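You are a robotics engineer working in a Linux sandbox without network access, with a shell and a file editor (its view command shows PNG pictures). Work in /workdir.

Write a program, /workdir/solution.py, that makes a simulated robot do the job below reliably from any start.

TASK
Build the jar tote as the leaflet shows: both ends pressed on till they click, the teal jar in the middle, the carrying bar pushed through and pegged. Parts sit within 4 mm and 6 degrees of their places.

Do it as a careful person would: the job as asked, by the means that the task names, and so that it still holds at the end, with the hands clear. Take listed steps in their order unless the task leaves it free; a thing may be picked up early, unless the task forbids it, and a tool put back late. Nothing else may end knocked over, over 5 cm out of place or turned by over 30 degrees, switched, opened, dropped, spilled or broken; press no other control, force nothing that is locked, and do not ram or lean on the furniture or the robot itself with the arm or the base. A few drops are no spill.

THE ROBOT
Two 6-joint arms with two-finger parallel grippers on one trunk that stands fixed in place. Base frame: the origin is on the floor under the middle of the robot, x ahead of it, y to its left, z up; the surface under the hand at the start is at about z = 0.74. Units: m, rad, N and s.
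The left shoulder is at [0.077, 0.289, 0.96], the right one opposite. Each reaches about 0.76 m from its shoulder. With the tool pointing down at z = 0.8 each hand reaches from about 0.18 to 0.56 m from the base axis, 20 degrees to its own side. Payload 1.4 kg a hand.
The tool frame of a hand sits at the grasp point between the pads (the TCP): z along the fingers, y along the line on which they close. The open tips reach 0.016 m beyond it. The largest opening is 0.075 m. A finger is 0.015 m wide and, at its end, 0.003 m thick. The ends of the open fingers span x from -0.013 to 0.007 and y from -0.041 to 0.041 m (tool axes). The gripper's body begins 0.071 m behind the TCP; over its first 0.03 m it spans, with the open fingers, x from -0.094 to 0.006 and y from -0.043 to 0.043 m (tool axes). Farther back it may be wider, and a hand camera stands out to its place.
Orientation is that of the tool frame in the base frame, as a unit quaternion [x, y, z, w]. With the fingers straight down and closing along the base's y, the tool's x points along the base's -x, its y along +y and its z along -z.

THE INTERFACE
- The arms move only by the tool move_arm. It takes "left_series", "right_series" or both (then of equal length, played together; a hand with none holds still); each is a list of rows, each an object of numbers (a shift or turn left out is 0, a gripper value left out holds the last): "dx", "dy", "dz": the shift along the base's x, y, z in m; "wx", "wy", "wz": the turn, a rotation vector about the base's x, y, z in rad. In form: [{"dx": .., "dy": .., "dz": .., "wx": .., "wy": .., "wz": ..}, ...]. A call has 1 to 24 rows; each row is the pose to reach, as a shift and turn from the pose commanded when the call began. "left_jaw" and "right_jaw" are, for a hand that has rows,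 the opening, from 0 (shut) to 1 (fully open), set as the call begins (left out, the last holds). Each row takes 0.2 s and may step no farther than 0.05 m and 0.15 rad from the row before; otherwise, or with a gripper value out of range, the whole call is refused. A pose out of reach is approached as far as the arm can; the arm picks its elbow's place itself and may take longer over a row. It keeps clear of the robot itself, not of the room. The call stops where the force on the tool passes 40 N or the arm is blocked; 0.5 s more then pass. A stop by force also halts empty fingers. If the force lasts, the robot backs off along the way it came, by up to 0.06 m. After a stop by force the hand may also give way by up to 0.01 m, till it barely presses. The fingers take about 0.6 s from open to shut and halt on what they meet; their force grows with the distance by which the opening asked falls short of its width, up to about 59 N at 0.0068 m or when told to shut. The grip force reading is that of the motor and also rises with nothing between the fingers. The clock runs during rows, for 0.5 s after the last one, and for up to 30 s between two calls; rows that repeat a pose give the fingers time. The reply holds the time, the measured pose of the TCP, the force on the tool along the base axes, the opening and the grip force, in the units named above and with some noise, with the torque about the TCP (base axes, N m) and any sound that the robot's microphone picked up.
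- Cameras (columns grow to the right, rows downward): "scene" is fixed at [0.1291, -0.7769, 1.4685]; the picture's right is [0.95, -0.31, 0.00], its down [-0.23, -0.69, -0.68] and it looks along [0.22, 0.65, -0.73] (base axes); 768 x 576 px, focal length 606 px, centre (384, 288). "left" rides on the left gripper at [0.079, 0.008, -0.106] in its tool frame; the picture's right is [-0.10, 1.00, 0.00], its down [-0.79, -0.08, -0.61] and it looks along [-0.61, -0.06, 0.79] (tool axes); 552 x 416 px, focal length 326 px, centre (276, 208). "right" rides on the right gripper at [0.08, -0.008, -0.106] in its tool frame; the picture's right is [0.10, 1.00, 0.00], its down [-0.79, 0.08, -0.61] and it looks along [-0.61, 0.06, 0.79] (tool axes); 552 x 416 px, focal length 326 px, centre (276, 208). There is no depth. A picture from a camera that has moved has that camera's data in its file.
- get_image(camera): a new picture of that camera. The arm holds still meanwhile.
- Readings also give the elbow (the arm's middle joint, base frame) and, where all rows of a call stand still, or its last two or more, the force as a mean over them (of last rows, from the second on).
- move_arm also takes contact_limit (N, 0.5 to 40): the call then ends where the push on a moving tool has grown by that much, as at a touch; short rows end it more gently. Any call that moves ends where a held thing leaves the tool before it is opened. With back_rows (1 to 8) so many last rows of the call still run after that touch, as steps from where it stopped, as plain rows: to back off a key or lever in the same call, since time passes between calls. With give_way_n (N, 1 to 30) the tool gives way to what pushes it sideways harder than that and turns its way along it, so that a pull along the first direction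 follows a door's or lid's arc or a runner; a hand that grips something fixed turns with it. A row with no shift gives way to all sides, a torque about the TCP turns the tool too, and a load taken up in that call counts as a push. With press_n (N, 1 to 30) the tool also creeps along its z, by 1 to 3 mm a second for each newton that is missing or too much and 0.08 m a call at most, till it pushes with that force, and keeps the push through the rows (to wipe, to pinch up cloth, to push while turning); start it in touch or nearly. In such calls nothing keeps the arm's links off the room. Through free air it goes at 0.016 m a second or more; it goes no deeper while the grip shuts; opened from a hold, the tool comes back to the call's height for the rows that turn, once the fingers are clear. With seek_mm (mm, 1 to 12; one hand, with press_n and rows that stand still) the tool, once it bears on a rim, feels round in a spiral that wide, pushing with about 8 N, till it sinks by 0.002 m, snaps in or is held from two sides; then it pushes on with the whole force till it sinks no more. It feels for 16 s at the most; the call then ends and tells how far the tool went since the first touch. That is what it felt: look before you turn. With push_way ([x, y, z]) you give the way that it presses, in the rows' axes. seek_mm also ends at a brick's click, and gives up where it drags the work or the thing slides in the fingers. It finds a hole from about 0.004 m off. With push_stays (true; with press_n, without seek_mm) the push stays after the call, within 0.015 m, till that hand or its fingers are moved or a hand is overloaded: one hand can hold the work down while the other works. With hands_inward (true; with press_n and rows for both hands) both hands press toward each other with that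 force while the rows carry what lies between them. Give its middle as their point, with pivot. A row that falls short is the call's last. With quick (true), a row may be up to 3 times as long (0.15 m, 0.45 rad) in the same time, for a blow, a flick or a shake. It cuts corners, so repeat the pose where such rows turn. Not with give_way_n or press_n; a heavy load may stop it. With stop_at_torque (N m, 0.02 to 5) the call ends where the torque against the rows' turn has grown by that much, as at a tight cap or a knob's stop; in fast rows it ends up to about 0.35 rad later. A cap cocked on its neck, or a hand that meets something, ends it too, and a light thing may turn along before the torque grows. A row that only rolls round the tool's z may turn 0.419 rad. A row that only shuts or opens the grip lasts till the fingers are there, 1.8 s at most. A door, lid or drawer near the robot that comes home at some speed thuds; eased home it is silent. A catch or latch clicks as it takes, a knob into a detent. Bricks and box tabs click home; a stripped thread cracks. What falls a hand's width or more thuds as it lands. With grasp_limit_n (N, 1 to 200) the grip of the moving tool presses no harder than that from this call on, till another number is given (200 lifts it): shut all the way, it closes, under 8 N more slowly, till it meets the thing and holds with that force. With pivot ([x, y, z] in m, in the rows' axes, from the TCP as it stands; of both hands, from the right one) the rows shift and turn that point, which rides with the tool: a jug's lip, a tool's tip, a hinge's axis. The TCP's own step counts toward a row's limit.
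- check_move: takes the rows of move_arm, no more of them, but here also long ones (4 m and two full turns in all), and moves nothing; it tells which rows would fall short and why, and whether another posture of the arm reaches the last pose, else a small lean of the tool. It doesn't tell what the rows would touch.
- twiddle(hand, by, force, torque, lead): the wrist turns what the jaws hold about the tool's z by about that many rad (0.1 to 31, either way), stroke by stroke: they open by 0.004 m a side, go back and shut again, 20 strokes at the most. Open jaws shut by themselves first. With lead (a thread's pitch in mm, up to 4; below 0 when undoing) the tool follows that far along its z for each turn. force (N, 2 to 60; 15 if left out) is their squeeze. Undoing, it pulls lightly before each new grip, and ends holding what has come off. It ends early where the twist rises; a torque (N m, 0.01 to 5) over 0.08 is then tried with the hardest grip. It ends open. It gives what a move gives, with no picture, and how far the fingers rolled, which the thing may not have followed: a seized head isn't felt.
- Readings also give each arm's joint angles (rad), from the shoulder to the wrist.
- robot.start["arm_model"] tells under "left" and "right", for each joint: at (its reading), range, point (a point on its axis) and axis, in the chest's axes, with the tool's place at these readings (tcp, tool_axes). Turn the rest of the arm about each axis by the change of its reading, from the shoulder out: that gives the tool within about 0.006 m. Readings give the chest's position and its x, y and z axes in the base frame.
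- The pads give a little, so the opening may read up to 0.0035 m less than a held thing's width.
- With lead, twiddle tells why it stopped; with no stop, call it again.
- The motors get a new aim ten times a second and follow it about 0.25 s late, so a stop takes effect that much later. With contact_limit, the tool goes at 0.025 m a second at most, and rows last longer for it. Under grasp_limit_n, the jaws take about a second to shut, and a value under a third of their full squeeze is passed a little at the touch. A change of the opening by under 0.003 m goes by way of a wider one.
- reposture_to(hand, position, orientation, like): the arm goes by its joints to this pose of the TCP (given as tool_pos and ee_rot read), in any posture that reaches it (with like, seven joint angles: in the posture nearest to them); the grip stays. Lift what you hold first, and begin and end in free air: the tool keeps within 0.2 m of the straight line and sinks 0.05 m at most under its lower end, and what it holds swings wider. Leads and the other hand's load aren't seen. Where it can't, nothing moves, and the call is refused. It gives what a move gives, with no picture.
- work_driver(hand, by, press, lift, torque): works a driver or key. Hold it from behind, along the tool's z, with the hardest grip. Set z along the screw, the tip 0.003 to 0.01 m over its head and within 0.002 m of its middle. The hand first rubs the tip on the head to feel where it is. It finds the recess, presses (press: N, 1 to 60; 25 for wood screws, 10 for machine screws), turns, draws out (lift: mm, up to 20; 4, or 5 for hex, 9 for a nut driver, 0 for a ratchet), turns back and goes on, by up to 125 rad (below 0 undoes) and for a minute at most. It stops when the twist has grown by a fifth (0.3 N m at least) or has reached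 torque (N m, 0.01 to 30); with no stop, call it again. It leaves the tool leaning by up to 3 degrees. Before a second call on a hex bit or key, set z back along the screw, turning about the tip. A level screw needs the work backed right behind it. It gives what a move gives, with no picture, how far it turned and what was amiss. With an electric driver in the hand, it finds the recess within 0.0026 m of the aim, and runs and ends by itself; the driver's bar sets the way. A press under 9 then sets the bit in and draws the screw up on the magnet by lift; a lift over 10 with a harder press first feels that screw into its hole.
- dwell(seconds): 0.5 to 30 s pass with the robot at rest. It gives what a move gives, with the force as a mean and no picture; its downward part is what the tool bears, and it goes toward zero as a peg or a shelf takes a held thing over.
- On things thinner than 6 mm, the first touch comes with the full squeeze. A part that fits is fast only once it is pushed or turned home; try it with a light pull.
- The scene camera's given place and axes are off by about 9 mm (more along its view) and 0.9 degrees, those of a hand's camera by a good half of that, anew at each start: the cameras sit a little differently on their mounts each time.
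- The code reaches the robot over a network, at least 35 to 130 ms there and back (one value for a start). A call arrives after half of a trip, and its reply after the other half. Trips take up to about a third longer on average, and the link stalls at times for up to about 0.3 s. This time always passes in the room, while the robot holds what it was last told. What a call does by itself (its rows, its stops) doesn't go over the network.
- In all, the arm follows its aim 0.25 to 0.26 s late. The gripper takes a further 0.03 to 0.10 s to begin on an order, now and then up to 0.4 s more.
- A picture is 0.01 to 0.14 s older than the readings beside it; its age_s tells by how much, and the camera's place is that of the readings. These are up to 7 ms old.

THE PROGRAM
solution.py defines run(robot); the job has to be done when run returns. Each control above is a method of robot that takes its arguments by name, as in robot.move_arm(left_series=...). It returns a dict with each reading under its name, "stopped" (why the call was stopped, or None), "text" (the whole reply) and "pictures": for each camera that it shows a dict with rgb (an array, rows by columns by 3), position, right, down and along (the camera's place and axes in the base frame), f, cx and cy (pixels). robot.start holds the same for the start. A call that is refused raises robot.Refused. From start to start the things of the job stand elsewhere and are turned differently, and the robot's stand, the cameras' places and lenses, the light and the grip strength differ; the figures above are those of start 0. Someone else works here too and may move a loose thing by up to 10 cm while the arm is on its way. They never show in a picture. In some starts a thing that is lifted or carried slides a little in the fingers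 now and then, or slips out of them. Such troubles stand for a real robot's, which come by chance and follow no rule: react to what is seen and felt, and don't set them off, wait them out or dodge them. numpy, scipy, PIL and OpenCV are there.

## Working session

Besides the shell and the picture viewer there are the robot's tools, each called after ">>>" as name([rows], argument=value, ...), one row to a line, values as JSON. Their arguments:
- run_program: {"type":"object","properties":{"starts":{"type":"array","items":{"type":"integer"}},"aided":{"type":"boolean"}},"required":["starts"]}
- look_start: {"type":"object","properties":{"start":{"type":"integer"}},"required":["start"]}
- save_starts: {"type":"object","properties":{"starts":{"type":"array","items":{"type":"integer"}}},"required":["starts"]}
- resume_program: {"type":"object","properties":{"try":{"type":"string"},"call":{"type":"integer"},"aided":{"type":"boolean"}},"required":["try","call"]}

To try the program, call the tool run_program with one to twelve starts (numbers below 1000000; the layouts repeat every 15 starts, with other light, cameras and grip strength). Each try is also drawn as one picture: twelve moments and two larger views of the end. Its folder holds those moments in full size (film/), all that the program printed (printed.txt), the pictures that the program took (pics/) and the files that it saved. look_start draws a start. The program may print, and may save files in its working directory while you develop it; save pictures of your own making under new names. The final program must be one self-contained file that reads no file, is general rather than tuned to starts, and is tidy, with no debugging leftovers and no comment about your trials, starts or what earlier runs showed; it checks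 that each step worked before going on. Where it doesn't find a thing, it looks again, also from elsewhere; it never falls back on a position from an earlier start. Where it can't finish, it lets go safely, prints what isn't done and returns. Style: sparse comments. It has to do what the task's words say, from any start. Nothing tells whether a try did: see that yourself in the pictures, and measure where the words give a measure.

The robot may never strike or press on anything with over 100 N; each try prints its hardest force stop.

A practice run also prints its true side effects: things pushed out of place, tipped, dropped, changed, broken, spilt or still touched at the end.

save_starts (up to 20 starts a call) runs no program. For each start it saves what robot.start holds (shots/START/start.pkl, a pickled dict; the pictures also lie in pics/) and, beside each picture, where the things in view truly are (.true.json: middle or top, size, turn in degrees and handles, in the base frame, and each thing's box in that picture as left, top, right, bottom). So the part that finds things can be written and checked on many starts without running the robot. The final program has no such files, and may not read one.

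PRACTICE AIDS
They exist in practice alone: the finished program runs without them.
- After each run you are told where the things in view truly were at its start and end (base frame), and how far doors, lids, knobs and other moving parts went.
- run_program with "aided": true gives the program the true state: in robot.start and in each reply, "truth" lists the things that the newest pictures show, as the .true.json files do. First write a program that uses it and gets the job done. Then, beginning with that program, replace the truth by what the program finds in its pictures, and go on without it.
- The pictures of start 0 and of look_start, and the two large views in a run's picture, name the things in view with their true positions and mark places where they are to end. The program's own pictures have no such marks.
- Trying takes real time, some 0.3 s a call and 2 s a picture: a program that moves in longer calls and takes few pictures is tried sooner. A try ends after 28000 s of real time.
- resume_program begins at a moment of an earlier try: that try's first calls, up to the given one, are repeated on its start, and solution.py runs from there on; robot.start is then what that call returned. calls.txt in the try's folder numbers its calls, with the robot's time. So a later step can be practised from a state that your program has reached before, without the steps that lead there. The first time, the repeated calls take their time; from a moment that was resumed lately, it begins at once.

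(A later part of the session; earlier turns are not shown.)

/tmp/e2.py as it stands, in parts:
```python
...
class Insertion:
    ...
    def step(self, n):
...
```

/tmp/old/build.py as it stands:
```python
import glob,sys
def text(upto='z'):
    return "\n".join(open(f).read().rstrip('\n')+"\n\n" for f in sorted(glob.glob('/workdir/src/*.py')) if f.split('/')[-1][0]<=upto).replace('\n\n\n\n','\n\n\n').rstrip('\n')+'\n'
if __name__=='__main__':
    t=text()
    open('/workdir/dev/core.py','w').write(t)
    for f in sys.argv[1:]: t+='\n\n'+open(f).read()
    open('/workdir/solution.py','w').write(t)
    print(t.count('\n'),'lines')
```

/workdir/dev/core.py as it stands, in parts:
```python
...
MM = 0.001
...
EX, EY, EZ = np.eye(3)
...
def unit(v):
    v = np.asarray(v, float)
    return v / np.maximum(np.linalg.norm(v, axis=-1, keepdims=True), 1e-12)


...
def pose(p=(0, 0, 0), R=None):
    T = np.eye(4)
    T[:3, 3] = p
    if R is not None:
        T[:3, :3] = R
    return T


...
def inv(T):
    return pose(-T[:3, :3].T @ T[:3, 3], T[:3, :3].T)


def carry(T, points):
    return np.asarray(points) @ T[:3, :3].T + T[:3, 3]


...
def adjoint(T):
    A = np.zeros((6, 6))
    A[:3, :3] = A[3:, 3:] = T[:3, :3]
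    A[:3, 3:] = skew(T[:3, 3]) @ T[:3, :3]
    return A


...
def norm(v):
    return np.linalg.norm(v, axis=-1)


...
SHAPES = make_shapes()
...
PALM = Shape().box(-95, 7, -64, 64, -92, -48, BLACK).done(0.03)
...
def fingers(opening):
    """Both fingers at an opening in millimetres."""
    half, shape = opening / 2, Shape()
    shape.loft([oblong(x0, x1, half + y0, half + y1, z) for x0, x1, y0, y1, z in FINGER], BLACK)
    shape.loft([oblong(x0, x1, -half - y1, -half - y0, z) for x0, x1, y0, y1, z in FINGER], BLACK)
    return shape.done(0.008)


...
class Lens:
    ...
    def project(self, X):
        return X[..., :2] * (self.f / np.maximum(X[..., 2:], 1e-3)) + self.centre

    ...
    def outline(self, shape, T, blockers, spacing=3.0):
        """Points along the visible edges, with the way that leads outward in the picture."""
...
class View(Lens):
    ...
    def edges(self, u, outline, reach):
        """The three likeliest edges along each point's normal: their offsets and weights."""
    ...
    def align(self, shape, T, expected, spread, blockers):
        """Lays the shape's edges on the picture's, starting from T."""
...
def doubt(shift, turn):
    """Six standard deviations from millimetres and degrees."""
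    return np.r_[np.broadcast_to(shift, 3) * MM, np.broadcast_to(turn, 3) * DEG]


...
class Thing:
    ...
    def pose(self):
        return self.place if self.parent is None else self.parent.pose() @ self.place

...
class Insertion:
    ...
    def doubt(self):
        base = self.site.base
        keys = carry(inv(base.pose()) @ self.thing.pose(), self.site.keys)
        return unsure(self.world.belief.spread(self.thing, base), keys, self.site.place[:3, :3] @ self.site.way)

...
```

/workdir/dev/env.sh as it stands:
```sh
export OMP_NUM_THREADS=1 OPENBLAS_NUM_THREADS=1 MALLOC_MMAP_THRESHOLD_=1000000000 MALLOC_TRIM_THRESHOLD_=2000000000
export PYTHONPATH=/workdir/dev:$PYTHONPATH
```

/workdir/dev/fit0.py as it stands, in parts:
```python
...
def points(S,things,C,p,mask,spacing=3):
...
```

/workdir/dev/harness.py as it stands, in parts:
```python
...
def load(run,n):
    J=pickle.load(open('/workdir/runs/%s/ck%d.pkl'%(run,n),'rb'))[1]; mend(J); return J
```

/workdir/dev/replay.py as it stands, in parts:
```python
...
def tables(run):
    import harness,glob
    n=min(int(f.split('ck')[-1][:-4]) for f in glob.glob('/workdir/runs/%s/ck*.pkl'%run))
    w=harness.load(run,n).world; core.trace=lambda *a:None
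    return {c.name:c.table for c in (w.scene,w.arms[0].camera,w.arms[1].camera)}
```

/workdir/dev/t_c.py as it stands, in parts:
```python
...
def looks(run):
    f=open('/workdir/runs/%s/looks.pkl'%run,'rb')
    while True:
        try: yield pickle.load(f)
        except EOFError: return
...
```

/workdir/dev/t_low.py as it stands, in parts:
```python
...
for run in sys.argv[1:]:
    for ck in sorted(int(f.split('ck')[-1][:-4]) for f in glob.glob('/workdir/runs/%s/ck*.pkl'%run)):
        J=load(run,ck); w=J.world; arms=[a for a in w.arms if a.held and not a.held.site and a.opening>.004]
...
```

```bash
cd /workdir/src; cat j_job.py; cd ../dev; cat build.py footer.py x_main.py harness.py; ls
```

```text
# ---------------------------------------------------------------- the job

class Job:
    def __init__(self, robot):
        self.world = World(robot)
        self.scout, self.fitter = Scout(self.world), Fitter(self.world)
        self.setbacks = self.tries_held = self.known = 0
        self.nearest, self.prepared = self.world.arms[1], False

    def steps(self):
        """The leaflet's steps from where the bar has got to; of the sites in one step any may come first."""
        world = self.world
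        floor, = world.all("floor")
        left = np.sign(floor.place[1, 0])
        steps = [[end_site(floor, side)] for side in (-left, left)]
        steps += [[slat_site(floor, side, level) for side in (-1, 1)] for level in (0, 1)]
        steps += [[jar_site(floor, side)] for side in (left, 0, -left)]
        bar, = [bar for bar in world.all("bar") if bar.site] or [None]
        pegs = [peg for peg in world.all("peg") if peg.site]
        if bar is None:
            return steps + [[bar_site(floor, turn, 0) for turn in (0, np.pi)]]
        if bar.site.name != "bar":
            return steps + [[bar_site(floor, yaw_of(bar.site.place[:3, 0]), 1)]]
        if bar.parent is not floor or not bar.site.holds(bar):
            return steps + [[bar_site(floor, np.pi * any(peg.place[0, 3] > 0 for peg in pegs), 2)]]
        return steps + [[peg_site(bar, side)] for side in (left, -left)]

    def open_steps(self):
        goals = np.array([part.site.goal[:3, 3] for part in self.world.things if part.site and part.kind != "bar"] + [EZ])
        steps = [[site for site in step if norm(goals - site.goal[:3, 3]).min() > MM] for step in self.steps()]
        return [step for step in steps if step]

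    def ease(self):
        """After setbacks the fingers may come nearer to other things."""
        return np.clip(self.setbacks - 1, 0, 5) * MM

    def options(self, site, things):
        """The cheapest way for each hand to bring each of the things to a site; setbacks vary the choice."""
        world, grasps, found = self.world, GRASPS[site.kind], []
        own = np.array([grasp.cost for grasp in grasps]) + world.rng.uniform(0, self.setbacks, len(grasps))
        for arm in world.arms:
            put = leaving(world, arm, site, np.array([grasp.hold for grasp in grasps]),
                          np.array([grasp.width for grasp in grasps]), [thing for thing in things if thing.parent])
            for thing in things:
                if thing.site:
                    thing.place = thing.place @ straightening(site.kind, inv(site.pose()) @ thing.pose())
                costs = own[:, None] + taking(world, arm, thing, thing.pose(), grasps, ease=self.ease())
                costs += put if thing.site else put.min(1, keepdims=True)
                best, turn = np.unravel_index(costs.argmin(), costs.shape)
                found.append((costs.min(), arm, thing, grasps[best], ALIKE[site.kind][turn]))
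        return found

    def detours(self, sites, thing):
        """Ways to take a thing so that it can be laid down in a better place, or passed to the other hand."""
        world, grasps, found = self.world, GRASPS[thing.kind], []
        places, rests = stopovers(world, thing, sites)
        places, rests = places[np.argsort(rests)[:25]], np.sort(rests)[:25]
        for arm in world.arms:
            costs = taking(world, arm, thing, thing.pose(), grasps, ease=self.ease()) + [[grasp.cost / 2] for grasp in grasps]
            costs += world.rng.uniform(0, 0.5 + self.setbacks, (len(grasps), 1))
            others, own = onward(world, world.other(arm), thing, sites)
            able = np.argsort(costs.min(1))[:min(np.isfinite(costs.min(1)).sum(), 40)]
            meetings = [costs[i].min() + (own[:, None] + crowding(thing, grasps[i].hold, grasps[i].width, others)).min()
                        for i in able]
            for i, rank in zip(able, np.argsort(np.argsort(meetings))):
                hold, width = grasps[i].hold, grasps[i].width
                cost = (rests[:, None] + laying(world, arm, thing, hold, width, places)).min(initial=30)
                if rank < 4:
                    cost = min(cost, passing(world, arm, thing, hold, width, others, own)[0])
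                found.append((costs[i].min() + cost + 3, arm, thing, grasps[i], ALIKE[thing.kind][costs[i].argmin()]))
        return found

    def astray(self, thing):
        """Whether a part lies askew, or in the tote."""
        level = abs(thing.pose()[2, :3]).max() > 0.998 and lowest(thing.shape, thing.pose()) < TABLE + 0.01
        return self.scout.in_tote(thing) or not level

    def fetch(self, sites):
        """Takes a part for one of the sites in hand, first of all one that is astray."""
        kind = sites[0].kind
        things = [thing for thing in self.world.all(kind) if thing.site is None or kind == "bar"]
        if not things:
            self.scout.search(self.world.arms[1], 3)
            raise Trouble(f"no {kind} was in sight")
        things = list(filter(self.astray, things)) or things
        plans = [plan for site in sites for plan in self.options(site, things)]
        if min(plan[0] for plan in plans) > 9 and not things[0].site:
            plans += [plan for thing in things for plan in self.detours(sites, thing)]
        cost, arm, thing, grasp, turn = min(plans, key=lambda plan: plan[0])
        trace('plan', sites[0].name, cost, arm.hand, carry(grasp.hold, PAD) / MM, grasp.hold[:3, 2], 'tip', grasp.tip)
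        if np.isinf(cost):
            self.scout.verify(things[self.setbacks % len(things)])
            raise Trouble(f"no hand can take the {kind}")
        thing.place = thing.place @ turn
        self.tries_held = 0
        self.fitter.pick(arm, thing, grasp)
        trace('hold', gap(inv(grasp.hold), thing.place))

    def fill(self, sites):
        arm, = [arm for arm in self.world.arms if arm.held] or [None]
        if arm is None:
            return self.fetch(sites)
        loose = arm.held.site is None
        self.tries_held += 1
        if loose and (self.tries_held > 4 or arm.held.kind != sites[0].kind):
            return self.fitter.regrasp(arm, [])
        costs = [placing(self.world, arm, site).min() for site in sites]
        if loose and (self.tries_held > 3 or np.isinf(min(costs))):
            return self.fitter.regrasp(arm, sites)
        Insertion(self.fitter, arm, sites[np.argmin(costs)]).run()
        self.setbacks = 0

    def take_stock(self):
        """Looks for what has left a hand or its place."""
        world = self.world
        lost = [thing for thing in world.things if thing.parent is None and thing.misses > 1]
        lost = lost or [thing for thing in world.things if thing.parent in world.things and thing.misses > 3]
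        for arm in world.arms:
            if arm.held and arm.opening < 0.004:
                thing, arm.held = arm.held, None
                world.belief.attach(thing, thing.site and thing.site.base)
                world.belief.loosen(thing.slot, world.slack(thing))
                lost += [] if thing.site else [thing]
        for thing in lost:
            trace('lost', thing.kind, thing.middle())
            self.nearest = world.arms[int(thing.middle()[1] < 0)]
            world.lose(thing)
        if lost or len(world.things) < self.known or not world.all("floor"):
            self.known = len(world.things) + len(lost)
            self.scout.search(self.nearest, 3)
        self.known = len(world.things)
        for bar in world.all("bar"):
            trace('holes', bar.holes, bar.pose()[2, :3])
            if bar.holes < 0 and bar.site is None:
                bar.place, bar.holes = bar.place @ pose(R=rot(EX * np.pi / 2)), -bar.holes
        if not world.all("floor"):
            raise Trouble("the floor is not in sight")

    def inspect(self):
        """Looks the finished tote over from both sides."""
        world = self.world
        for arm in world.arms:
            world.park(world.other(arm))
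            world.examine(arm, *world.all("bar"), *world.all("end"), *world.all("peg"))
        trace('final', *[part.site.offset(part) for part in world.things if part.site])

    def advance(self):
        """Does the next thing that is to be done; True once nothing is left."""
        if not self.prepared:
            self.prepare()
        self.take_stock()
        steps = self.open_steps()
        if steps:
            self.fill(steps[0])
            return False
        self.inspect()
        return not self.open_steps()

    def prepare(self):
        for arm in self.world.arms:
            self.world.see_fingers(arm, View(self.world.robot.start["pictures"][arm.hand], arm.camera.table))
        self.scout.survey()
        self.scout.verify_new()
        if self.scout.lacking():
            self.scout.search(self.world.arms[1], 2)
            self.scout.bounds()
        self.prepared = True

    def work(self):
        """Goes on till the tote is built or setbacks pile up, and then takes both hands clear."""
        for _ in range(90):
            try:
                if self.advance():
                    break
            except Exception as trouble:
                print(f"Setback: {trouble}.")
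                self.setbacks += 1
                if self.setbacks > 8:
                    break
        for arm in 2 * self.world.arms:
            try:
                self.withdraw(arm)
            except Exception as trouble:
                print(f"Setback: {trouble}.")

    def withdraw(self, arm):
        if arm.held and arm.held.site:
            insertion = Insertion(self.fitter, arm, arm.held.site)
            self.fitter.glide(arm, insertion.tool(np.eye(4)), 0.005, free=False)
            insertion.let_go()
        elif arm.held:
            self.fitter.regrasp(arm, [])
        self.world.park(arm)

    def undone(self):
        if not self.world.all("floor"):
            return ["floor"]
        names = [site.name for step in self.open_steps() for site in step[:2 if step[0].kind == "slat" else 1]]
        names += ["peg"] * 2 * any("bar" in name for name in names)
        return names + [part.site.name for part in self.world.things
                        if part.site and part.kind != "bar" and not part.site.holds(part, 4 * MM)]
"build.py: dev core; build.py final: self-contained solution.py without the dev-only statements"
import glob,sys,ast
def text():
    return "\n".join(open(f).read().rstrip('\n')+"\n\n" for f in sorted(glob.glob('/workdir/src/*.py'))).replace('\n\n\n\n','\n\n\n').rstrip('\n')+'\n'
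def strip(t):
    lines=t.split('\n'); kill=set()
    for n in ast.walk(ast.parse(t)):
        dev=isinstance(n,ast.Expr) and isinstance(n.value,ast.Call) and ast.unparse(n.value.func) in ('trace','self.tell')
        dev|=isinstance(n,ast.Assign) and ast.unparse(n.targets[0])=='thing.score'
        if dev: kill|=set(range(n.lineno-1,n.end_lineno))
        if isinstance(n,ast.FunctionDef) and n.name in ('trace','tell'): kill|=set(range(n.lineno-1,n.end_lineno+(2 if n.name=='trace' else 1)))
    out='\n'.join(l.rstrip() for i,l in enumerate(lines) if i not in kill); ast.parse(out); return out
if __name__=='__main__':
    t=text()
    open('/workdir/dev/core.py','w').write(t)
    if sys.argv[1:]:
        t=strip(t)+'\n\n'+open('/workdir/dev/footer.py').read(); open('/workdir/solution.py','w').write(t)
    else: open('/workdir/solution.py','w').write(open('/workdir/dev/x_main.py').read())
    print(t.count('\n'),'lines')
def run(robot):
    job = Job(robot)
    job.work()
    undone = job.undone()
    print("Not done: " + ", ".join(undone) if undone else "The tote is built.")
import sys; sys.path.insert(0,'/workdir/dev')
import harness
from harness import *
import resource,traceback
PLAN={}
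def run(robot):
    bot,J=begin(robot); st=int(os.getcwd().split('start')[-1])
    if J is None:
        J=Job(bot); J.drops=list(PLAN.get(st,())); J.prepare(); w=J.world; say('lacking',J.scout.lacking(),w.wall,w.leaflet); checkpoint(J,w)
    w=J.world; troubles=0
    def drop(t):
        if t.kind in getattr(J,'drops',()) and (t.kind not in ('slat','jar','end') or sum(x.site is not None for x in w.all(t.kind))>=st%2+(t.kind=='slat')): J.drops.remove(t.kind); return True
    harness.DROP=drop
    for n in range(STEPS):
        try:
            if J.advance(): break
        except Trouble as e:
            say('TROUBLE',e); J.setbacks+=1; troubles+=1
            if troubles>=LIMIT: break
        except Exception: say('CRASH',traceback.format_exc()); break
        checkpoint(J,w,n)
    for arm in w.arms:
        try: J.withdraw(arm)
        except Trouble as e: say('TROUBLE',e)
    say('UNDONE',J.undone(),'troubles',troubles,'MB',resource.getrusage(0).ru_maxrss//1000)
LIMIT=8; STEPS=70
"development wrapper: counts calls, logs looks, writes checkpoints"
import core,pickle,time,os,numpy as np
from core import *
np.set_printoptions(precision=2,suppress=True,linewidth=200)
U6=np.repeat([MM,DEG],3)
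class Bot:
    def __init__(s,r): s.r=r; s.start=r.start; s.Refused=r.Refused; s.n=0; s.last=r.start; s.t=r.start.get('time',0)
    def __getstate__(s): return dict(n=s.n)
    def __setstate__(s,d): s.__dict__.update(d)
    def __getattr__(s,name):
        if name.startswith('_'): raise AttributeError(name)
        def call(**a):
            r=getattr(s.r,name)(**a); s.n+=1; s.last=r; s.t=r.get('time',s.t)
            if name!='get_image':
                extra=[l for l in r.get('text','').split('\n') if l.split(':')[0] not in r and l.strip() and 'joints allow' not in l]
                new={k:r[k] for k in r if not k.startswith(('left','right','chest')) and k not in ('time','stopped','text','truth','pictures')}
                if r.get('stopped') or extra or new: say('   >>',r.get('stopped') or '',r.get('heard') or new,extra or '')
            return r
        return call
B=None; LOG=None
def say(*a):
    out=[]
    for x in a:
        if isinstance(x,np.ndarray) and x.shape==(6,): x=np.round(x/U6,1)
        if isinstance(x,float): x='%.4g'%x
        out.append(str(x))
    if out[0] in ('TROUBLE','UNDONE','CRASH'): print(B.n,*[o[:90] if out[0]!='CRASH' else o for o in out],flush=True)
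    with open('live.txt','a') as f: print('[%d t%.0f c%.0f]'%(B.n,B.t,time.process_time()),*out,file=f)
core.trace=say
_check=World.check
def check(w,view,camera,things,focus=()):
    e0=inv(camera.pose()); before={t:e0@t.pose() for t in w.things}; m={t:t.misses for t in w.things}
    seen=_check(w,view,camera,things,focus); e=camera.pose()
    p=B.last['pictures'][camera.name]
    pickle.dump(dict(n=B.n,cam=camera.name,jpg=cv2.imencode('.png',p['rgb'],[cv2.IMWRITE_PNG_COMPRESSION,1])[1],f=p['f'],cx=p['cx'],cy=p['cy'],eye=e,truth=B.last.get('truth'),
        things=[(t.kind,before.get(t),inv(e)@t.pose(),'+' if t in seen else '-' if t.misses>m[t] else '?' if t in things else ' ',t in focus) for t in w.things],
        arms=[(a.opening,inv(e)@a.pose()) for a in w.arms],balls=w.robot_parts(camera,e)[1]),LOG); LOG.flush()
    if focus and len(focus)<5: say('look',camera.name,' '.join(t.kind[:3]+('+' if t in seen else '-' if t.misses>m[t] else '?')+'*'*(t in focus)+('%.2f/%.1f/%d'%t.score if getattr(t,'score',None) else '') for t in things if t in focus or getattr(t,'score',None)))
    for t in things: t.score=None
    return seen
World.check=check
_drive=Arm.drive
def drive(a,path,push=None,free=True,jaw=None):
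    r0=a.read.copy(); aim0=a.aim.copy(); q0=a.joints().copy(); tr=a.trail.copy(); ok=_drive(a,path,push,free,jaw)
    with open('drives.pkl','ab') as f: pickle.dump(dict(n=B.n,h=a.hand,q0=q0,r0=r0,aim0=aim0,path=path,push=push,free=free,ok=ok,aim=a.aim,read=a.read,q=a.joints(),held=a.held and a.held.kind,trail=tr,F=a.reply[a.hand+'_force']),f)
    return ok
Arm.drive=drive
DROP=None
_go=World.go
def go(w,arm,goal,jaw=None):
    if arm.held and DROP and DROP(arm.held):
        way=w.route(arm,goal,arm.opening)
        if way is not None:
            path=np.concatenate([arm.line(a,b,last=0.008) for a,b in zip(way[:-1],way[1:])]); k=int(np.random.default_rng(B.n).integers(3,min(len(path),26)))
            arm.drive(path[:k]); say('DROP',arm.held.kind,k,len(path),arm.held.middle()); arm.grip(arm.opening+.012); arm.grip(0); raise Trouble('dev drop')
    return _go(w,arm,goal,jaw)
World.go=go
def truth_of(kind):
    key={'slat':'slat','end':'tote end','bar':'bar','jar':'jar','teal jar':'jar','peg':'turned'}.get(kind,kind)
    return [t for t in B.last.get('truth') or [] if key in t['name']]
def begin(robot):
    "returns the saved state when resumed"
    global B,LOG
    LOG=open('looks.pkl','wb')
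    if robot.start.get('time',1)>0:
        bot,state=pickle.load(open(open('/workdir/dev/resume.txt').read().strip(),'rb')); n=bot.n; bot.__init__(robot); bot.n=n; B=bot; mend(state)
        return B,state
    B=Bot(robot); return B,None
class P(pickle.Pickler):
    def reducer_override(s,o):
        if isinstance(o,Shape):
            for k,v in SHAPES.items():
                if v is o: return shape_of,(k,)
        return NotImplemented
def shape_of(k): return SHAPES[k]
def checkpoint(state,w,label=''):
    for a in w.arms: a.reply={k:v for k,v in a.reply.items() if k!='pictures'}
    with open('ck%d.pkl'%B.n,'wb') as f: P(f).dump((B,state))
    say('== checkpoint',label)
def mend(J):
    w=J.world; J.prepared=True
    if not hasattr(w,'green'): w.green=J.scout.green
    if not hasattr(J.scout,'area'): J.scout.area=WORK_AREA.copy()
    if not hasattr(J.scout,'mirages'): J.scout.mirages=[]
    for t in w.things:
        if not hasattr(t,'askew'): t.askew=False
        if not hasattr(t,'holes'): t.holes=0
        if not hasattr(t,'clearest'): t.clearest=1
    for a in w.arms:
        if not hasattr(a,'shunned'): a.shunned=[]
def load(run,n):
    J=pickle.load(open('/workdir/runs/%s/ck%d.pkl'%(run,n),'rb'))[1]; mend(J); return J
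G.json
__pycache__
a_small.py
ba.py
ba2.py
base0.py
build.py
cache
cal.py
cal0.pkl
cal13.pkl
col.pkl
col.py
col2.py
core.py
crop.py
d1.py
d2.py
d3.py
d4.py
d5.py
d6.py
drv.py
dv.py
e1.py
e2.py
e3.py
ed1.py
ed10.py
ed11.py
ed12.py
ed13.py
ed14.py
ed15.py
ed16.py
ed17.py
ed2.py
ed3.py
ed4.py
ed5.py
ed6.py
ed7.py
ed8.py
ed9.py
env.sh
explib.py
feas.py
feas2.py
feas3.py
fing.py
fing2.py
fit0.pkl
fit0.py
fit1.pkl
footer.py
fr.py
fr2.py
fr3.py
harness.py
key.sh
kin0.py
looks.py
m1.png
m2.png
mont.py
o0.txt
o13.txt
peg.txt
plot.py
raw.py
rec.py
refit.py
replay.py
resume.txt
setg.py
shape0.py
show.py
startcams.pkl
stiff.py
sub.py
t1.py
t10.py
t11.py
t12.py
t13.py
t14.py
t15.py
t16.py
t17.py
t18.py
t2.py
t3.py
t4.py
t5.py
t6.py
t7.py
t8.py
t9.py
t_bar.py
t_bench.py
t_blind.py
t_bx.py
t_c.py
t_c2.py
t_fit37.py
t_fl.py
t_h.py
t_h2.py
t_hole.py
t_hole2.py
t_low.py
t_lu.py
t_miss.py
t_p.py
t_pass.py
t_path.py
t_q.py
t_r.py
t_route.py
t_self.py
t_self2.py
t_tone.py
t_tr.py
t_unused.py
t_wide.py
tones.pkl
tri.py
truth.py
x_end.py
x_main.py
x_press.py
x_self.py
x_small.py
x_stroke.py
x_survey.py
zoom.py
```

```bash
cd /workdir/dev; cat t_fit37.py; echo ------; cat t_c.py; echo -----; cat t_bx.py; echo -----; cat t_lu.py; echo ----; cat looks.py; echo ----; cat raw.py; echo ---; cat crop.py; ls ../runs/037_start254 | head -20; ls ../runs/038_start254 | head -60
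```

```text
from harness import *
import json,glob,sys
from looks import draw
core.trace=lambda *a: None
World.check=harness_check=__import__('harness')._check
st,ckn=sys.argv[1],int(sys.argv[2]); J=load('038_start'+st,ckn); w=J.world; ims=[]
for p in w.all('peg'):
    if not p.site: 
        for a in w.arms:
            if a.held is p: a.held=None
        w.forget(p)
floor,=w.all('floor'); bar,=w.all('bar'); ends=w.all('end')
w.belief.loosen(floor.slot,doubt((4,4,0),(0,0,1)))
for n in sys.argv[3:]:
    f=glob.glob('/workdir/runs/037_start%s/pics/%s_*.png'%(st,n))[0]; p=json.load(open(f[:-4]+'.json')); p['rgb']=cv2.imread(f)[:,:,::-1].copy()
    arm=w.arms['right' in f]; cam=arm.camera; arm.note(camera_pose(p)@inv(cam.given)); o=w.other(arm); o.note(o.chain.tool(o.rest))
    view=View(p,cam.table); view.covered=view.silhouette(*w.robot_parts(cam,cam.pose()))
    w.belief.loosen(floor.slot,doubt((2,2,0),(0,0,.5))); w.belief.loosen(bar.slot,doubt((4,0.1,.1),.01))
    for e in ends: w.belief.loosen(e.slot,w.slack(e)/3)
    for _ in range(2): w.tow_pegs(); seen=w.check(view,cam,[floor,bar]+ends,[floor,bar]+ends)
    H=w.belief.spread(bar,floor)
    print(n,[t.kind for t in seen],'bar x %.1f sd %.1f'%(bar.place[0,3]*1e3,H[0,0]**.5*1e3),'ends at top',[round(carry(e.place,(0,0,.171))[0]*1e3,1) for e in ends],floor.middle().round(3),floor.pose()[:2,0].round(2))
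    e=inv(cam.pose()); items=[(t.shape,e@t.pose(),([(u.shape,e@u.pose(),.0007) for u in w.things if u is not t],np.zeros((0,4))),(0,255,255)) for t in [floor,bar]+ends]
    im=draw(p["rgb"],view,items,5,True); ims.append(im[-720:-120,1030:1830].copy())
while len(ims)%2: ims.append(ims[0]*0)
cv2.imwrite('m1.png',np.vstack([np.hstack(ims[i:i+2]) for i in range(0,len(ims),2)]))
------
from dv import *
import sys
def looks(run):
    f=open('/workdir/runs/%s/looks.pkl'%run,'rb')
    while True:
        try: yield pickle.load(f)
        except EOFError: return
if __name__=='__main__':
  for run in sys.argv[1:]:
    print('==',run); last=None
    for L in looks(run):
        th=L['things']; fl=[t for t in th if t[0]=='floor']; bar=[t for t in th if t[0]=='bar']
        if not fl or not bar: continue
        F=fl[0][2]; b=inv(F)@bar[0][2]
        if abs(b[0,3])>.012 or b[2,3]<.15: continue
        Fw=L['eye']@F; tr={}
        for t in L['truth'] or []: tr.setdefault(t['name'],[]).append(t)
        def loc(n):
            if 'tote floor' not in tr: return []
            f=tr['tote floor'][0]; d=Fw[:3,0]
            return [round(float((np.array(t['centre'])-f['centre'])@d*1e3),1) for k in tr if n in k for t in tr[k] if t['centre'][2]>.82 and abs(np.cross(np.array(t['centre'])-f['centre'],d)[2])<.01]
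        pegs=[round((inv(F)@t[2])[0,3]*1e3,1) for t in th if t[0]=='peg' and (inv(F)@t[2])[2,3]>.1 and abs((inv(F)@t[2])[1,3])<.01]
        print(L['n'],L['cam'][0],bar[0][3],'bar %.1f'%(b[0,3]*1e3),'true',loc('bar'),'pegs',pegs,'true',loc('peg'),'ends',[round(carry(inv(F)@t[2],(0,0,.146))[0]*1e3,1) for t in th if t[0]=='end'])
-----
from t_c import *
for run in sys.argv[1:]:
    out=[]; ftrue=None
    for L in looks(run):
        th=L['things']; fl=[t for t in th if t[0]=='floor']; bar=[t for t in th if t[0]=='bar']
        tr={}
        for t in L['truth'] or []: tr.setdefault(t['name'],[]).append(t)
        if 'tote floor' in tr: ftrue=tr['tote floor'][0]
        if not fl or not bar: continue
        F=fl[0][2]; b=inv(F)@bar[0][2]
        if abs(b[0,3])>.03 or b[2,3]<.15 or 'carrying bar' not in tr: continue
        if not any(t[0]=='peg' and t[4] for t in th): continue
        d=(L['eye']@F)[:3,0]; true=(np.array(tr['carrying bar'][0]['centre'])-ftrue['centre'])@d
        out.append((L['n'],b[0,3]*1e3,true*1e3))
    o=np.array(out)
    if len(o): e=o[:,1]-o[:,2]; i=abs(e).argmax(); print(run,len(o),'worst err %.1f at %d'%(e[i],o[i,0]),'true range %.1f %.1f'%(o[:,2].min(),o[:,2].max()),'belief %.1f %.1f'%(o[:,1].min(),o[:,1].max()))
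-----
import re,sys,glob,collections,numpy as np
cnt=collections.Counter()
for run in sys.argv[1:]:
    kind=None; near=[]; watcher=False; last=None
    for l in open('/workdir/runs/%s/live.txt'%run):
        m=re.search(r'\] plan (\D+?) [\d.i]',l)
        if m: kind=m[1]; watcher=False
        m=re.search(r'^\[(\d+).*?\]\s+(near|in|high|seen|view|hover) (\[\[.*?\]\])',l)
        if m:
            v=np.array(eval(m[3]))
            if m[2]=='view': watcher=True
            if m[2]=='near': near.append(v)
            if m[2]=='seen': last=v
            if m[2]=='in' and near:
                cnt[kind,len(near)]+=1
                ax=0 if 'bar' in kind else 2; sg=-1 if 'bar' in kind else 1
                lag=[round((sg*v[:,ax]).max(),1) for v in near]; side=[round(np.linalg.norm(np.delete(v,ax,1),axis=1).max(),1) for v in near]
                if len(near)>=5 or max(lag[1:]+[0])>4 or max(side[2:]+[0])>3.5: print(run,m[1],kind,'lag',*lag,'side',*side)
                near=[]
        if kind=='peg' and '] left ' in l: print('      PEG',run,'watch',watcher,last.tolist(),l.split('left')[1].strip(),file=open('peg.txt','a'))
        if kind=='peg' and 'TROUBLE' in l: print('      PEG',run,l.strip(),file=open('peg.txt','a'))
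for k in sorted({k[0] for k in cnt}): print(k,[cnt[k,i] for i in range(1,7)])
----
"looks.py run size n1 n2 ... : overlays of logged looks; n:x,y,half crops"
from dv import *
import sys,glob
def load_looks(run):
    f=open(f'/workdir/runs/{run}/looks.pkl','rb'); L={}
    while True:
        try: r=pickle.load(f); L[r['n']]=r
        except Exception: return L
def pic(r): return dict(rgb=cv2.imdecode(r['jpg'],1),f=r['f'],cx=r['cx'],cy=r['cy'])
def blockers(r,i): return ([(SHAPES[t[0]],t[2],.0007) for j,t in enumerate(r['things']) if j!=i]+[(s,T,.001) for o,T in r['arms'] for s in (fingers(round(o/MM)),PALM)],r['balls'])
def render(r,s=2,plain=False,before=False):
    p=pic(r); v=Lens(p); col={'+':(0,255,255),'-':(0,0,255),'?':(255,0,255),' ':(255,255,0)}
    items=[] if plain else [(SHAPES[t[0]],t[1] if before else t[2],blockers(r,i),col[t[3]]) for i,t in enumerate(r['things'])]
    return draw(p['rgb'],v,items,s,r['cam']!='scene')
if __name__=='__main__':
    L=load_looks(sys.argv[1]); size=int(sys.argv[2]); ims=[]
    for a in sys.argv[3:] or [str(n) for n in L]:
        plain='p' in a; before='b' in a; a=a.replace('p','').replace('b',''); n=int(a.split(':')[0]); r=L[n]
        if ':' in a:
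            x,y,h=map(float,a.split(':')[1].split(',')); s=max(2,int(size/(2*h*552))); im=render(r,s,plain,before); H,W=im.shape[:2]
            im=cv2.getRectSubPix(im,(int(2*h*W),int(1.5*h*W)),(x*W,y*H))
        else: im=render(r,1 if size<500 else 2,plain,before)
        im=cv2.resize(im,(size,size*3//4),interpolation=cv2.INTER_AREA).copy(); cv2.putText(im,f"{n} {r['cam']}",(4,14),0,.45,(0,255,255),1); ims.append(im)
    k=max(1,min(len(ims),1700//size))
    while len(ims)%k: ims.append(ims[0]*0)
    cv2.imwrite('/workdir/dev/m1.png',np.vstack([np.hstack(ims[i:i+k]) for i in range(0,len(ims),k)]))
----
"raw.py run size n1 n2 ... : the program's own pictures nearest to these call numbers"
import sys,glob,cv2,numpy as np
fs={int(f.split('/')[-1].split('_')[0]):f for f in glob.glob(f'/workdir/runs/{sys.argv[1]}/pics/*.png')}
size=int(sys.argv[2]); ims=[]
for a in sys.argv[3:]:
    n=min(fs,key=lambda k:abs(k-int(a))); im=cv2.imread(fs[n])
    if 'scene' not in fs[n]: im=im[::-1,::-1]
    im=cv2.resize(im,(size,size*3//4),interpolation=cv2.INTER_AREA).copy(); cv2.putText(im,fs[n].split('/')[-1],(4,14),0,.45,(0,255,255),1); ims.append(im)
k=max(1,min(len(ims),1700//size))
while len(ims)%k: ims.append(ims[0]*0)
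cv2.imwrite('/workdir/dev/m1.png',np.vstack([np.hstack(ims[i:i+k]) for i in range(0,len(ims),k)]))
---
"crop.py run size name:x,y,half ..."
import cv2,numpy as np,sys,glob
P='/workdir/runs/%s/pics/'%sys.argv[1]; size=int(sys.argv[2]); ims=[]
for a in sys.argv[3:]:
    n,r=a.split(':'); x,y,h=map(float,r.split(',')); f=glob.glob(P+'%03d_*.png'%int(n))[0]
    im=cv2.imread(f)[::-1,::-1]; H,W=im.shape[:2]
    c=cv2.getRectSubPix(np.ascontiguousarray(im),(int(2*h*W),int(1.5*h*W)),(x*W,y*H)); c=cv2.resize(c,(size,size*3//4),interpolation=cv2.INTER_CUBIC); cv2.putText(c,f.split('/')[-1],(4,14),0,.5,(0,255,255),1); ims.append(c)
k=max(1,min(len(ims),1700//size))
while len(ims)%k: ims.append(ims[0]*0)
cv2.imwrite('/workdir/dev/m1.png',np.vstack([np.hstack(ims[i:i+k]) for i in range(0,len(ims),k)]))
calls.txt
film
film.png
pics
printed.txt
solution.py
calls.txt
ck1104.pkl
ck115.pkl
ck1239.pkl
ck126.pkl
ck1356.pkl
ck146.pkl
ck158.pkl
ck177.pkl
ck186.pkl
ck208.pkl
ck219.pkl
ck247.pkl
ck259.pkl
ck27.pkl
ck272.pkl
ck282.pkl
ck302.pkl
ck311.pkl
ck338.pkl
ck349.pkl
ck37.pkl
ck378.pkl
ck385.pkl
ck396.pkl
ck405.pkl
ck427.pkl
ck439.pkl
ck468.pkl
ck62.pkl
ck74.pkl
ck741.pkl
ck866.pkl
ck87.pkl
ck97.pkl
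ck986.pkl
drives.pkl
film
film.png
live.txt
looks.pkl
pics
printed.txt
solution.py
```

```bash
cd /workdir/dev; . ./env.sh; python build.py; python t_fit37.py 254 405 418 436 441 456; cp m1.png m2.png; python t_fit37.py 252 393 494 497 514 537
```

```text
2618 lines
418 ['floor', 'end', 'bar'] bar x 1.4 sd 4.3 ends at top [np.float64(115.1), np.float64(-114.6)] [ 0.42 -0.08  0.75] [-0.01 -1.  ]
436 ['end', 'bar', 'end', 'floor'] bar x 0.6 sd 1.6 ends at top [np.float64(113.7), np.float64(-115.4)] [ 0.42 -0.08  0.75] [-0. -1.]
441 ['floor', 'bar', 'end', 'end'] bar x -1.6 sd 0.4 ends at top [np.float64(115.2), np.float64(-114.7)] [ 0.42 -0.08  0.75] [ 0. -1.]
456 ['floor', 'bar', 'end', 'end'] bar x 1.3 sd 0.4 ends at top [np.float64(115.1), np.float64(-114.5)] [ 0.42 -0.08  0.75] [ 0. -1.]
494 ['floor', 'bar', 'end'] bar x 1.0 sd 0.4 ends at top [np.float64(114.9), np.float64(-115.8)] [0.32 0.02 0.75] [-0.39 -0.92]
497 ['floor', 'bar', 'end', 'end'] bar x -0.4 sd 0.4 ends at top [np.float64(106.6), np.float64(-108.2)] [0.32 0.03 0.75] [-0.42 -0.91]
514 ['end', 'end', 'bar', 'floor'] bar x -2.9 sd 0.9 ends at top [np.float64(114.9), np.float64(-110.8)] [0.32 0.02 0.75] [-0.4  -0.92]
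537 ['floor', 'bar', 'end', 'end'] bar x -4.1 sd 0.3 ends at top [np.float64(117.0), np.float64(-116.7)] [0.32 0.03 0.75] [-0.39 -0.92]
```

View /workdir/dev/m2.png

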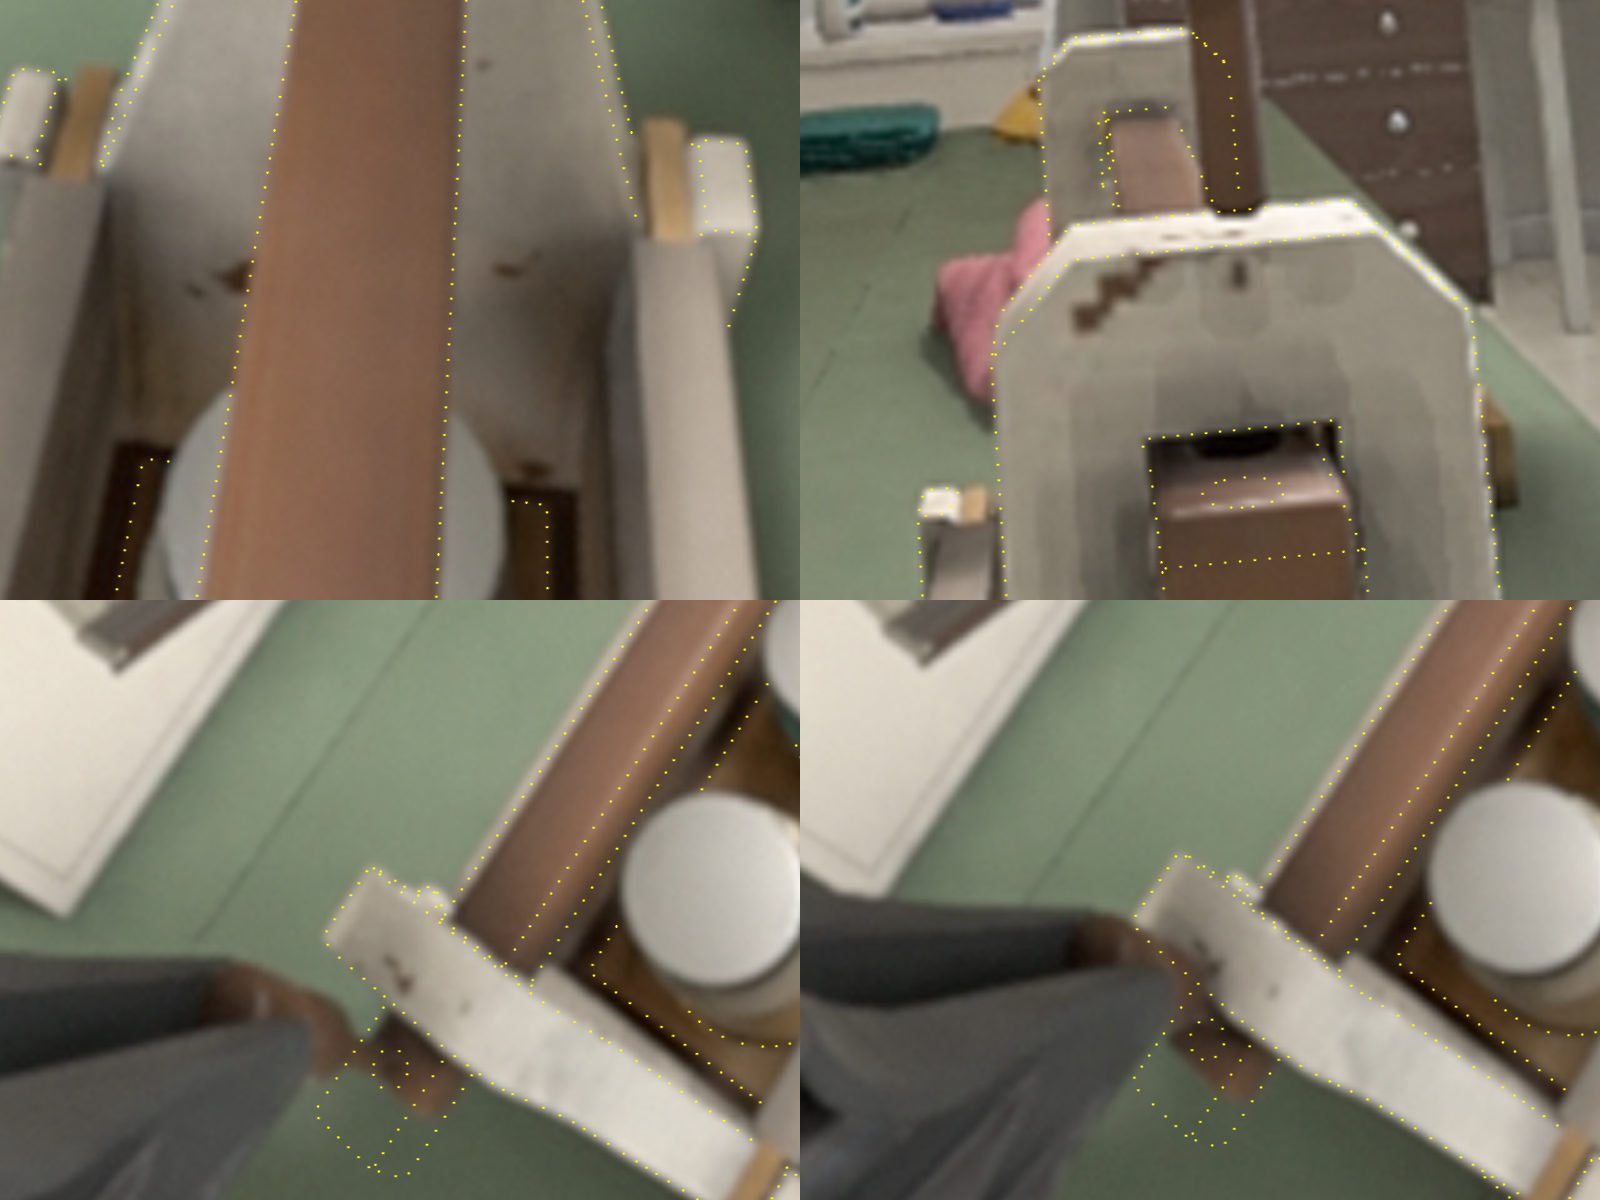

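```bash
cd /workdir/dev; . ./env.sh; cat dv.py | head -30; cat > t_tip.py <<'EOF'
"scan the bar lengthwise in logged looks; saves fits for later scoring"
from harness import *
from t_c import looks
import glob,sys,time
core.trace=lambda *a: None
def tipstats(view,shape,T,blockers):
    o=view.outline(shape,T,blockers)
    if not len(o.points): return 0,0,0,0
    u=view.project(carry(T,o.points)); off,wt=view.edges(u,o,2.5)
    odds=(wt*np.exp(-.5*(off/.8)**2)).sum(1); sh=odds/(odds+.12)
    along=abs(unit(shape.step[np.searchsorted(shape.group,o.group)])[:,0])>.99
    tip=(abs(o.points[:,0])>.1455)&~along; hole=(abs(abs(o.points[:,0])-.132)<.004)&(norm(o.points[:,:2]*(0,1))<.0038)&~along
    out=abs(o.points[:,0])>.123
    return [(sh[m].sum(),m.sum()) for m in (tip&o.rim,tip&~o.rim,hole,out&o.rim&along,o.rim)]
rows=[]
for run in sys.argv[2:]:
    ck=sorted(glob.glob('/workdir/runs/%s/ck*.pkl'%run))
    if not ck: continue
    w=pickle.load(open(ck[0],'rb'))[1].world; tables={a.hand:a.camera.table for a in w.arms}; ftrue=None
    for L in looks(run):
        th=L['things']; fl=[t for t in th if t[0]=='floor']; bar=[i for i,t in enumerate(th) if t[0]=='bar']; tr={}
        for t in L['truth'] or []: tr.setdefault(t['name'],[]).append(t)
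        if 'tote floor' in tr: ftrue=tr['tote floor'][0]
        if not fl or not bar or L['cam']=='scene' or th[bar[0]][3]!='+' or not th[bar[0]][4] or 'carrying bar' not in tr: continue
        i=bar[0]; F=fl[0][2]; T=th[i][2]; b=inv(F)@T
        if abs(b[0,3])>.05 or abs(b[2,3]-.158)>.004 or abs(b[1,3])>.004: continue
        d=(L['eye']@F)[:3,0]; true=(np.array(tr['carrying bar'][0]['centre'])-ftrue['centre'])@d
        err=(true-b[0,3])*np.sign(b[0,0])
        view=View(dict(rgb=cv2.imdecode(L['jpg'],1),f=L['f'],cx=L['cx'],cy=L['cy']),tables[L['cam']])
        bl=([(SHAPES[t[0]],t[2],.0007) for j,t in enumerate(th) if j!=i and t[0] in('end','peg')]+[(s,A,.001) for o,A in L['arms'] for s in (fingers(round(o/MM)),PALM)],L['balls'])
        root=adjoint(T)*doubt((10,.4,.4),(.5,.1,.1)); spread=root@root.T; fits=[]; t0=time.time()
        for x in range(-20,21,4):
            f=view.align(SHAPES['bar'],T@pose(x*MM*EX),T,spread,bl)
            fits.append((x,(inv(T)@f.pose)[0,3]/MM,f.support,f.count,f.colour,tipstats(view,SHAPES['bar'],f.pose,bl)))
        rows.append((run,L['n'],L['cam'],err/MM,fits))
    print(run,len(rows),'%.2f'%(time.time()-t0),flush=True)
pickle.dump(rows,open(sys.argv[1],'wb'))
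EOF
cd ../runs; A=$(ls -d 034_* 035_* 036_* 038_* | awk 'NR%2'); B=$(ls -d 034_* 035_* 036_* 038_* | awk 'NR%2==0'); cd ../dev; (python t_tip.py tipA.pkl $A > oA.txt 2>&1 &  python t_tip.py tipB.pkl $B > oB.txt 2>&1; wait); tail -3 oA.txt oB.txt
```

```text
from core import *
import pickle,json
from truth import truth
from mont import mont
np.set_printoptions(precision=2,suppress=True,linewidth=200)
U6=np.repeat([MM,DEG],3)
KIND={'tote floor':'floor','tote end':'end','side slat':'slat','carrying bar':'bar','painted jar':'jar','turned peg':'peg','slotted stand':'stand','peg block':'block'}
def things_of(tr):
    out=[[KIND[t['name']],flat(t['centre'][0],t['centre'][1],t['foot_top_z'][0]+(.008 if 'bar' in t['name'] else 0),t['yaw']*DEG)] for t in tr if t['name'] in KIND]
    jars=[o for o in out if o[0]=='jar']
    if len(jars)==3: min(jars,key=lambda o:o[1][0,3])[0]='teal jar'
    return out
def campose(p): return pose(p['position'],Rotation.from_matrix(np.c_[p['right'],p['down'],p['along']]).as_matrix())
def start(st): return pickle.load(open(f'/workdir/shots/{st}/start.pkl','rb'))
TABLE0=np.array([-.25,-.23,4.86],np.float32)
NOB=np.zeros((0,4))
def draw(rgb,view,items,s=2,flip=True,gamma=.8):
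    im=cv2.resize((255*(rgb[:,:,::-1]/255.)**gamma).astype(np.uint8),None,fx=s,fy=s,interpolation=cv2.INTER_CUBIC)
    for shape,T,bl,col in items:
        o=view.outline(shape,T,bl,4 if s<2 else 3)
        for u in view.project(carry(T,o.points)): cv2.circle(im,tuple(np.round(((u+.5)*s-.5)*16).astype(int)),10,col,-1,cv2.LINE_AA,4)
    return im[::-1,::-1].copy() if flip else im
def ba_terms(v,shape,T,bl,dE,reach=2.5,width=.7):
    "slopes wrt pose and wrt shape parameters (dE: list of edge-array derivatives), misses, weights"
    o=v.outline(shape,T,bl)
    if len(o.points)<8: return None
    u=v.project(carry(T,o.points)); off,w=v.edges(u,o,reach)
    odds=w*np.exp(-.5*(off/width)**2); share=odds/(odds.sum(1,keepdims=True)+.12); W=share.sum(1)
    miss=(share*off).sum(1)/np.maximum(W,1e-9); S=v.slopes(o,T)
    E=np.array(shape.edges)[o.group]; t=(norm(o.points-E[:,:3])/norm(E[:,3:6]-E[:,:3]))[:,None]tail: option used in invalid context -- 3
```

```bash
cd /workdir/dev; . ./env.sh; tail -n 3 oA.txt; tail -n 3 oB.txt; cat > t_tip2.py <<'EOF'
import pickle,numpy as np,sys
rows=pickle.load(open('tipA.pkl','rb'))+pickle.load(open('tipB.pkl','rb'))
print(len(rows))
def scores(name,f):
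    x,at,sup,cnt,col,st=f
    if not isinstance(st,list): return -99
    tr,ti,ho,ou,al=st
    if name=='all': return (sup-.6)*cnt
    if name=='tip': return (tr[0]/.85-.6*tr[1])+(ou[0]/.85-.6*ou[1])
    if name=='tiponly': return (tr[0]/.85-.6*tr[1])
    if name=='tip+': return (tr[0]/.85-.6*tr[1])+(ou[0]/.85-.6*ou[1])+.5*(ti[0]/.85-.6*ti[1])+(ho[0]/.85-.6*ho[1])
for name in ('all','tip','tiponly','tip+'):
  for margin in (3,5,7,10):
    false=0; rec=0; n=0; wrong=0; fl=[]
    for run,k,cam,err,fits in rows:
        s=np.array([scores(name,f) for f in fits]); at=np.array([f[1] for f in fits])
        here=np.argmin(abs(np.array([f[0] for f in fits])-err))
        best=s.argmax()
        if abs(at[best]-err)>3.5 and s[best]>s[here]+margin: false+=1; fl.append((run[:3]+run[9:],k,round(err,1),round(at[best],1)))
        for i,f in enumerate(fits):
            if 6<abs(f[0]-err)<13 and abs(at[i]-err)>4:
                n+=1
                if s[best]>s[i]+margin:
                    if abs(at[best]-err)<3.5: rec+=1
                    else: wrong+=1
    print(name,margin,'false',false,'recovered',rec,'wrong',wrong,'of',n, fl[:8] if margin==7 else '')
EOF
python t_tip2.py
```

```text
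036_start245 500 0.26
038_start250 500 0.28
038_start254 729 0.17
036_start244 483 0.23
036_start246 516 0.24
038_start252 539 0.17
1268
all 3 false 9 recovered 3531 wrong 44 of 3843 
all 5 false 1 recovered 3227 wrong 37 of 3843 
all 7 false 0 recovered 2803 wrong 18 of 3843 []
all 10 false 0 recovered 2107 wrong 5 of 3843 
tip 3 false 26 recovered 3358 wrong 99 of 3843 
tip 5 false 14 recovered 2971 wrong 58 of 3843 
tip 7 false 10 recovered 2547 wrong 31 of 3843 [('034217', 404, np.float64(1.0), np.float64(-20.9)), ('034221', 349, np.float64(-0.3), np.float64(-17.9)), ('035229', 403, np.float64(-0.4), np.float64(-17.6)), ('035229', 408, np.float64(0.2), np.float64(-17.9)), ('036237', 356, np.float64(-7.7), np.float64(-19.4)), ('036241', 374, np.float64(0.8), np.float64(-11.8)), ('034214', 428, np.float64(0.8), np.float64(-20.1)), ('034222', 366, np.float64(-1.1), np.float64(-19.9))]
tip 10 false 3 recovered 1871 wrong 18 of 3843 
tiponly 3 false 22 recovered 2984 wrong 131 of 3843 
tiponly 5 false 4 recovered 2454 wrong 66 of 3843 
tiponly 7 false 2 recovered 1857 wrong 42 of 3843 [('034215', 378, np.float64(13.3), np.float64(20.2)), ('036235', 347, np.float64(0.6), np.float64(-22.9))]
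tiponly 10 false 1 recovered 1124 wrong 20 of 3843 
tip+ 3 false 8 recovered 3581 wrong 40 of 3843 
tip+ 5 false 0 recovered 3338 wrong 28 of 3843 
tip+ 7 false 0 recovered 3022 wrong 13 of 3843 []
tip+ 10 false 0 recovered 2409 wrong 2 of 3843 
```

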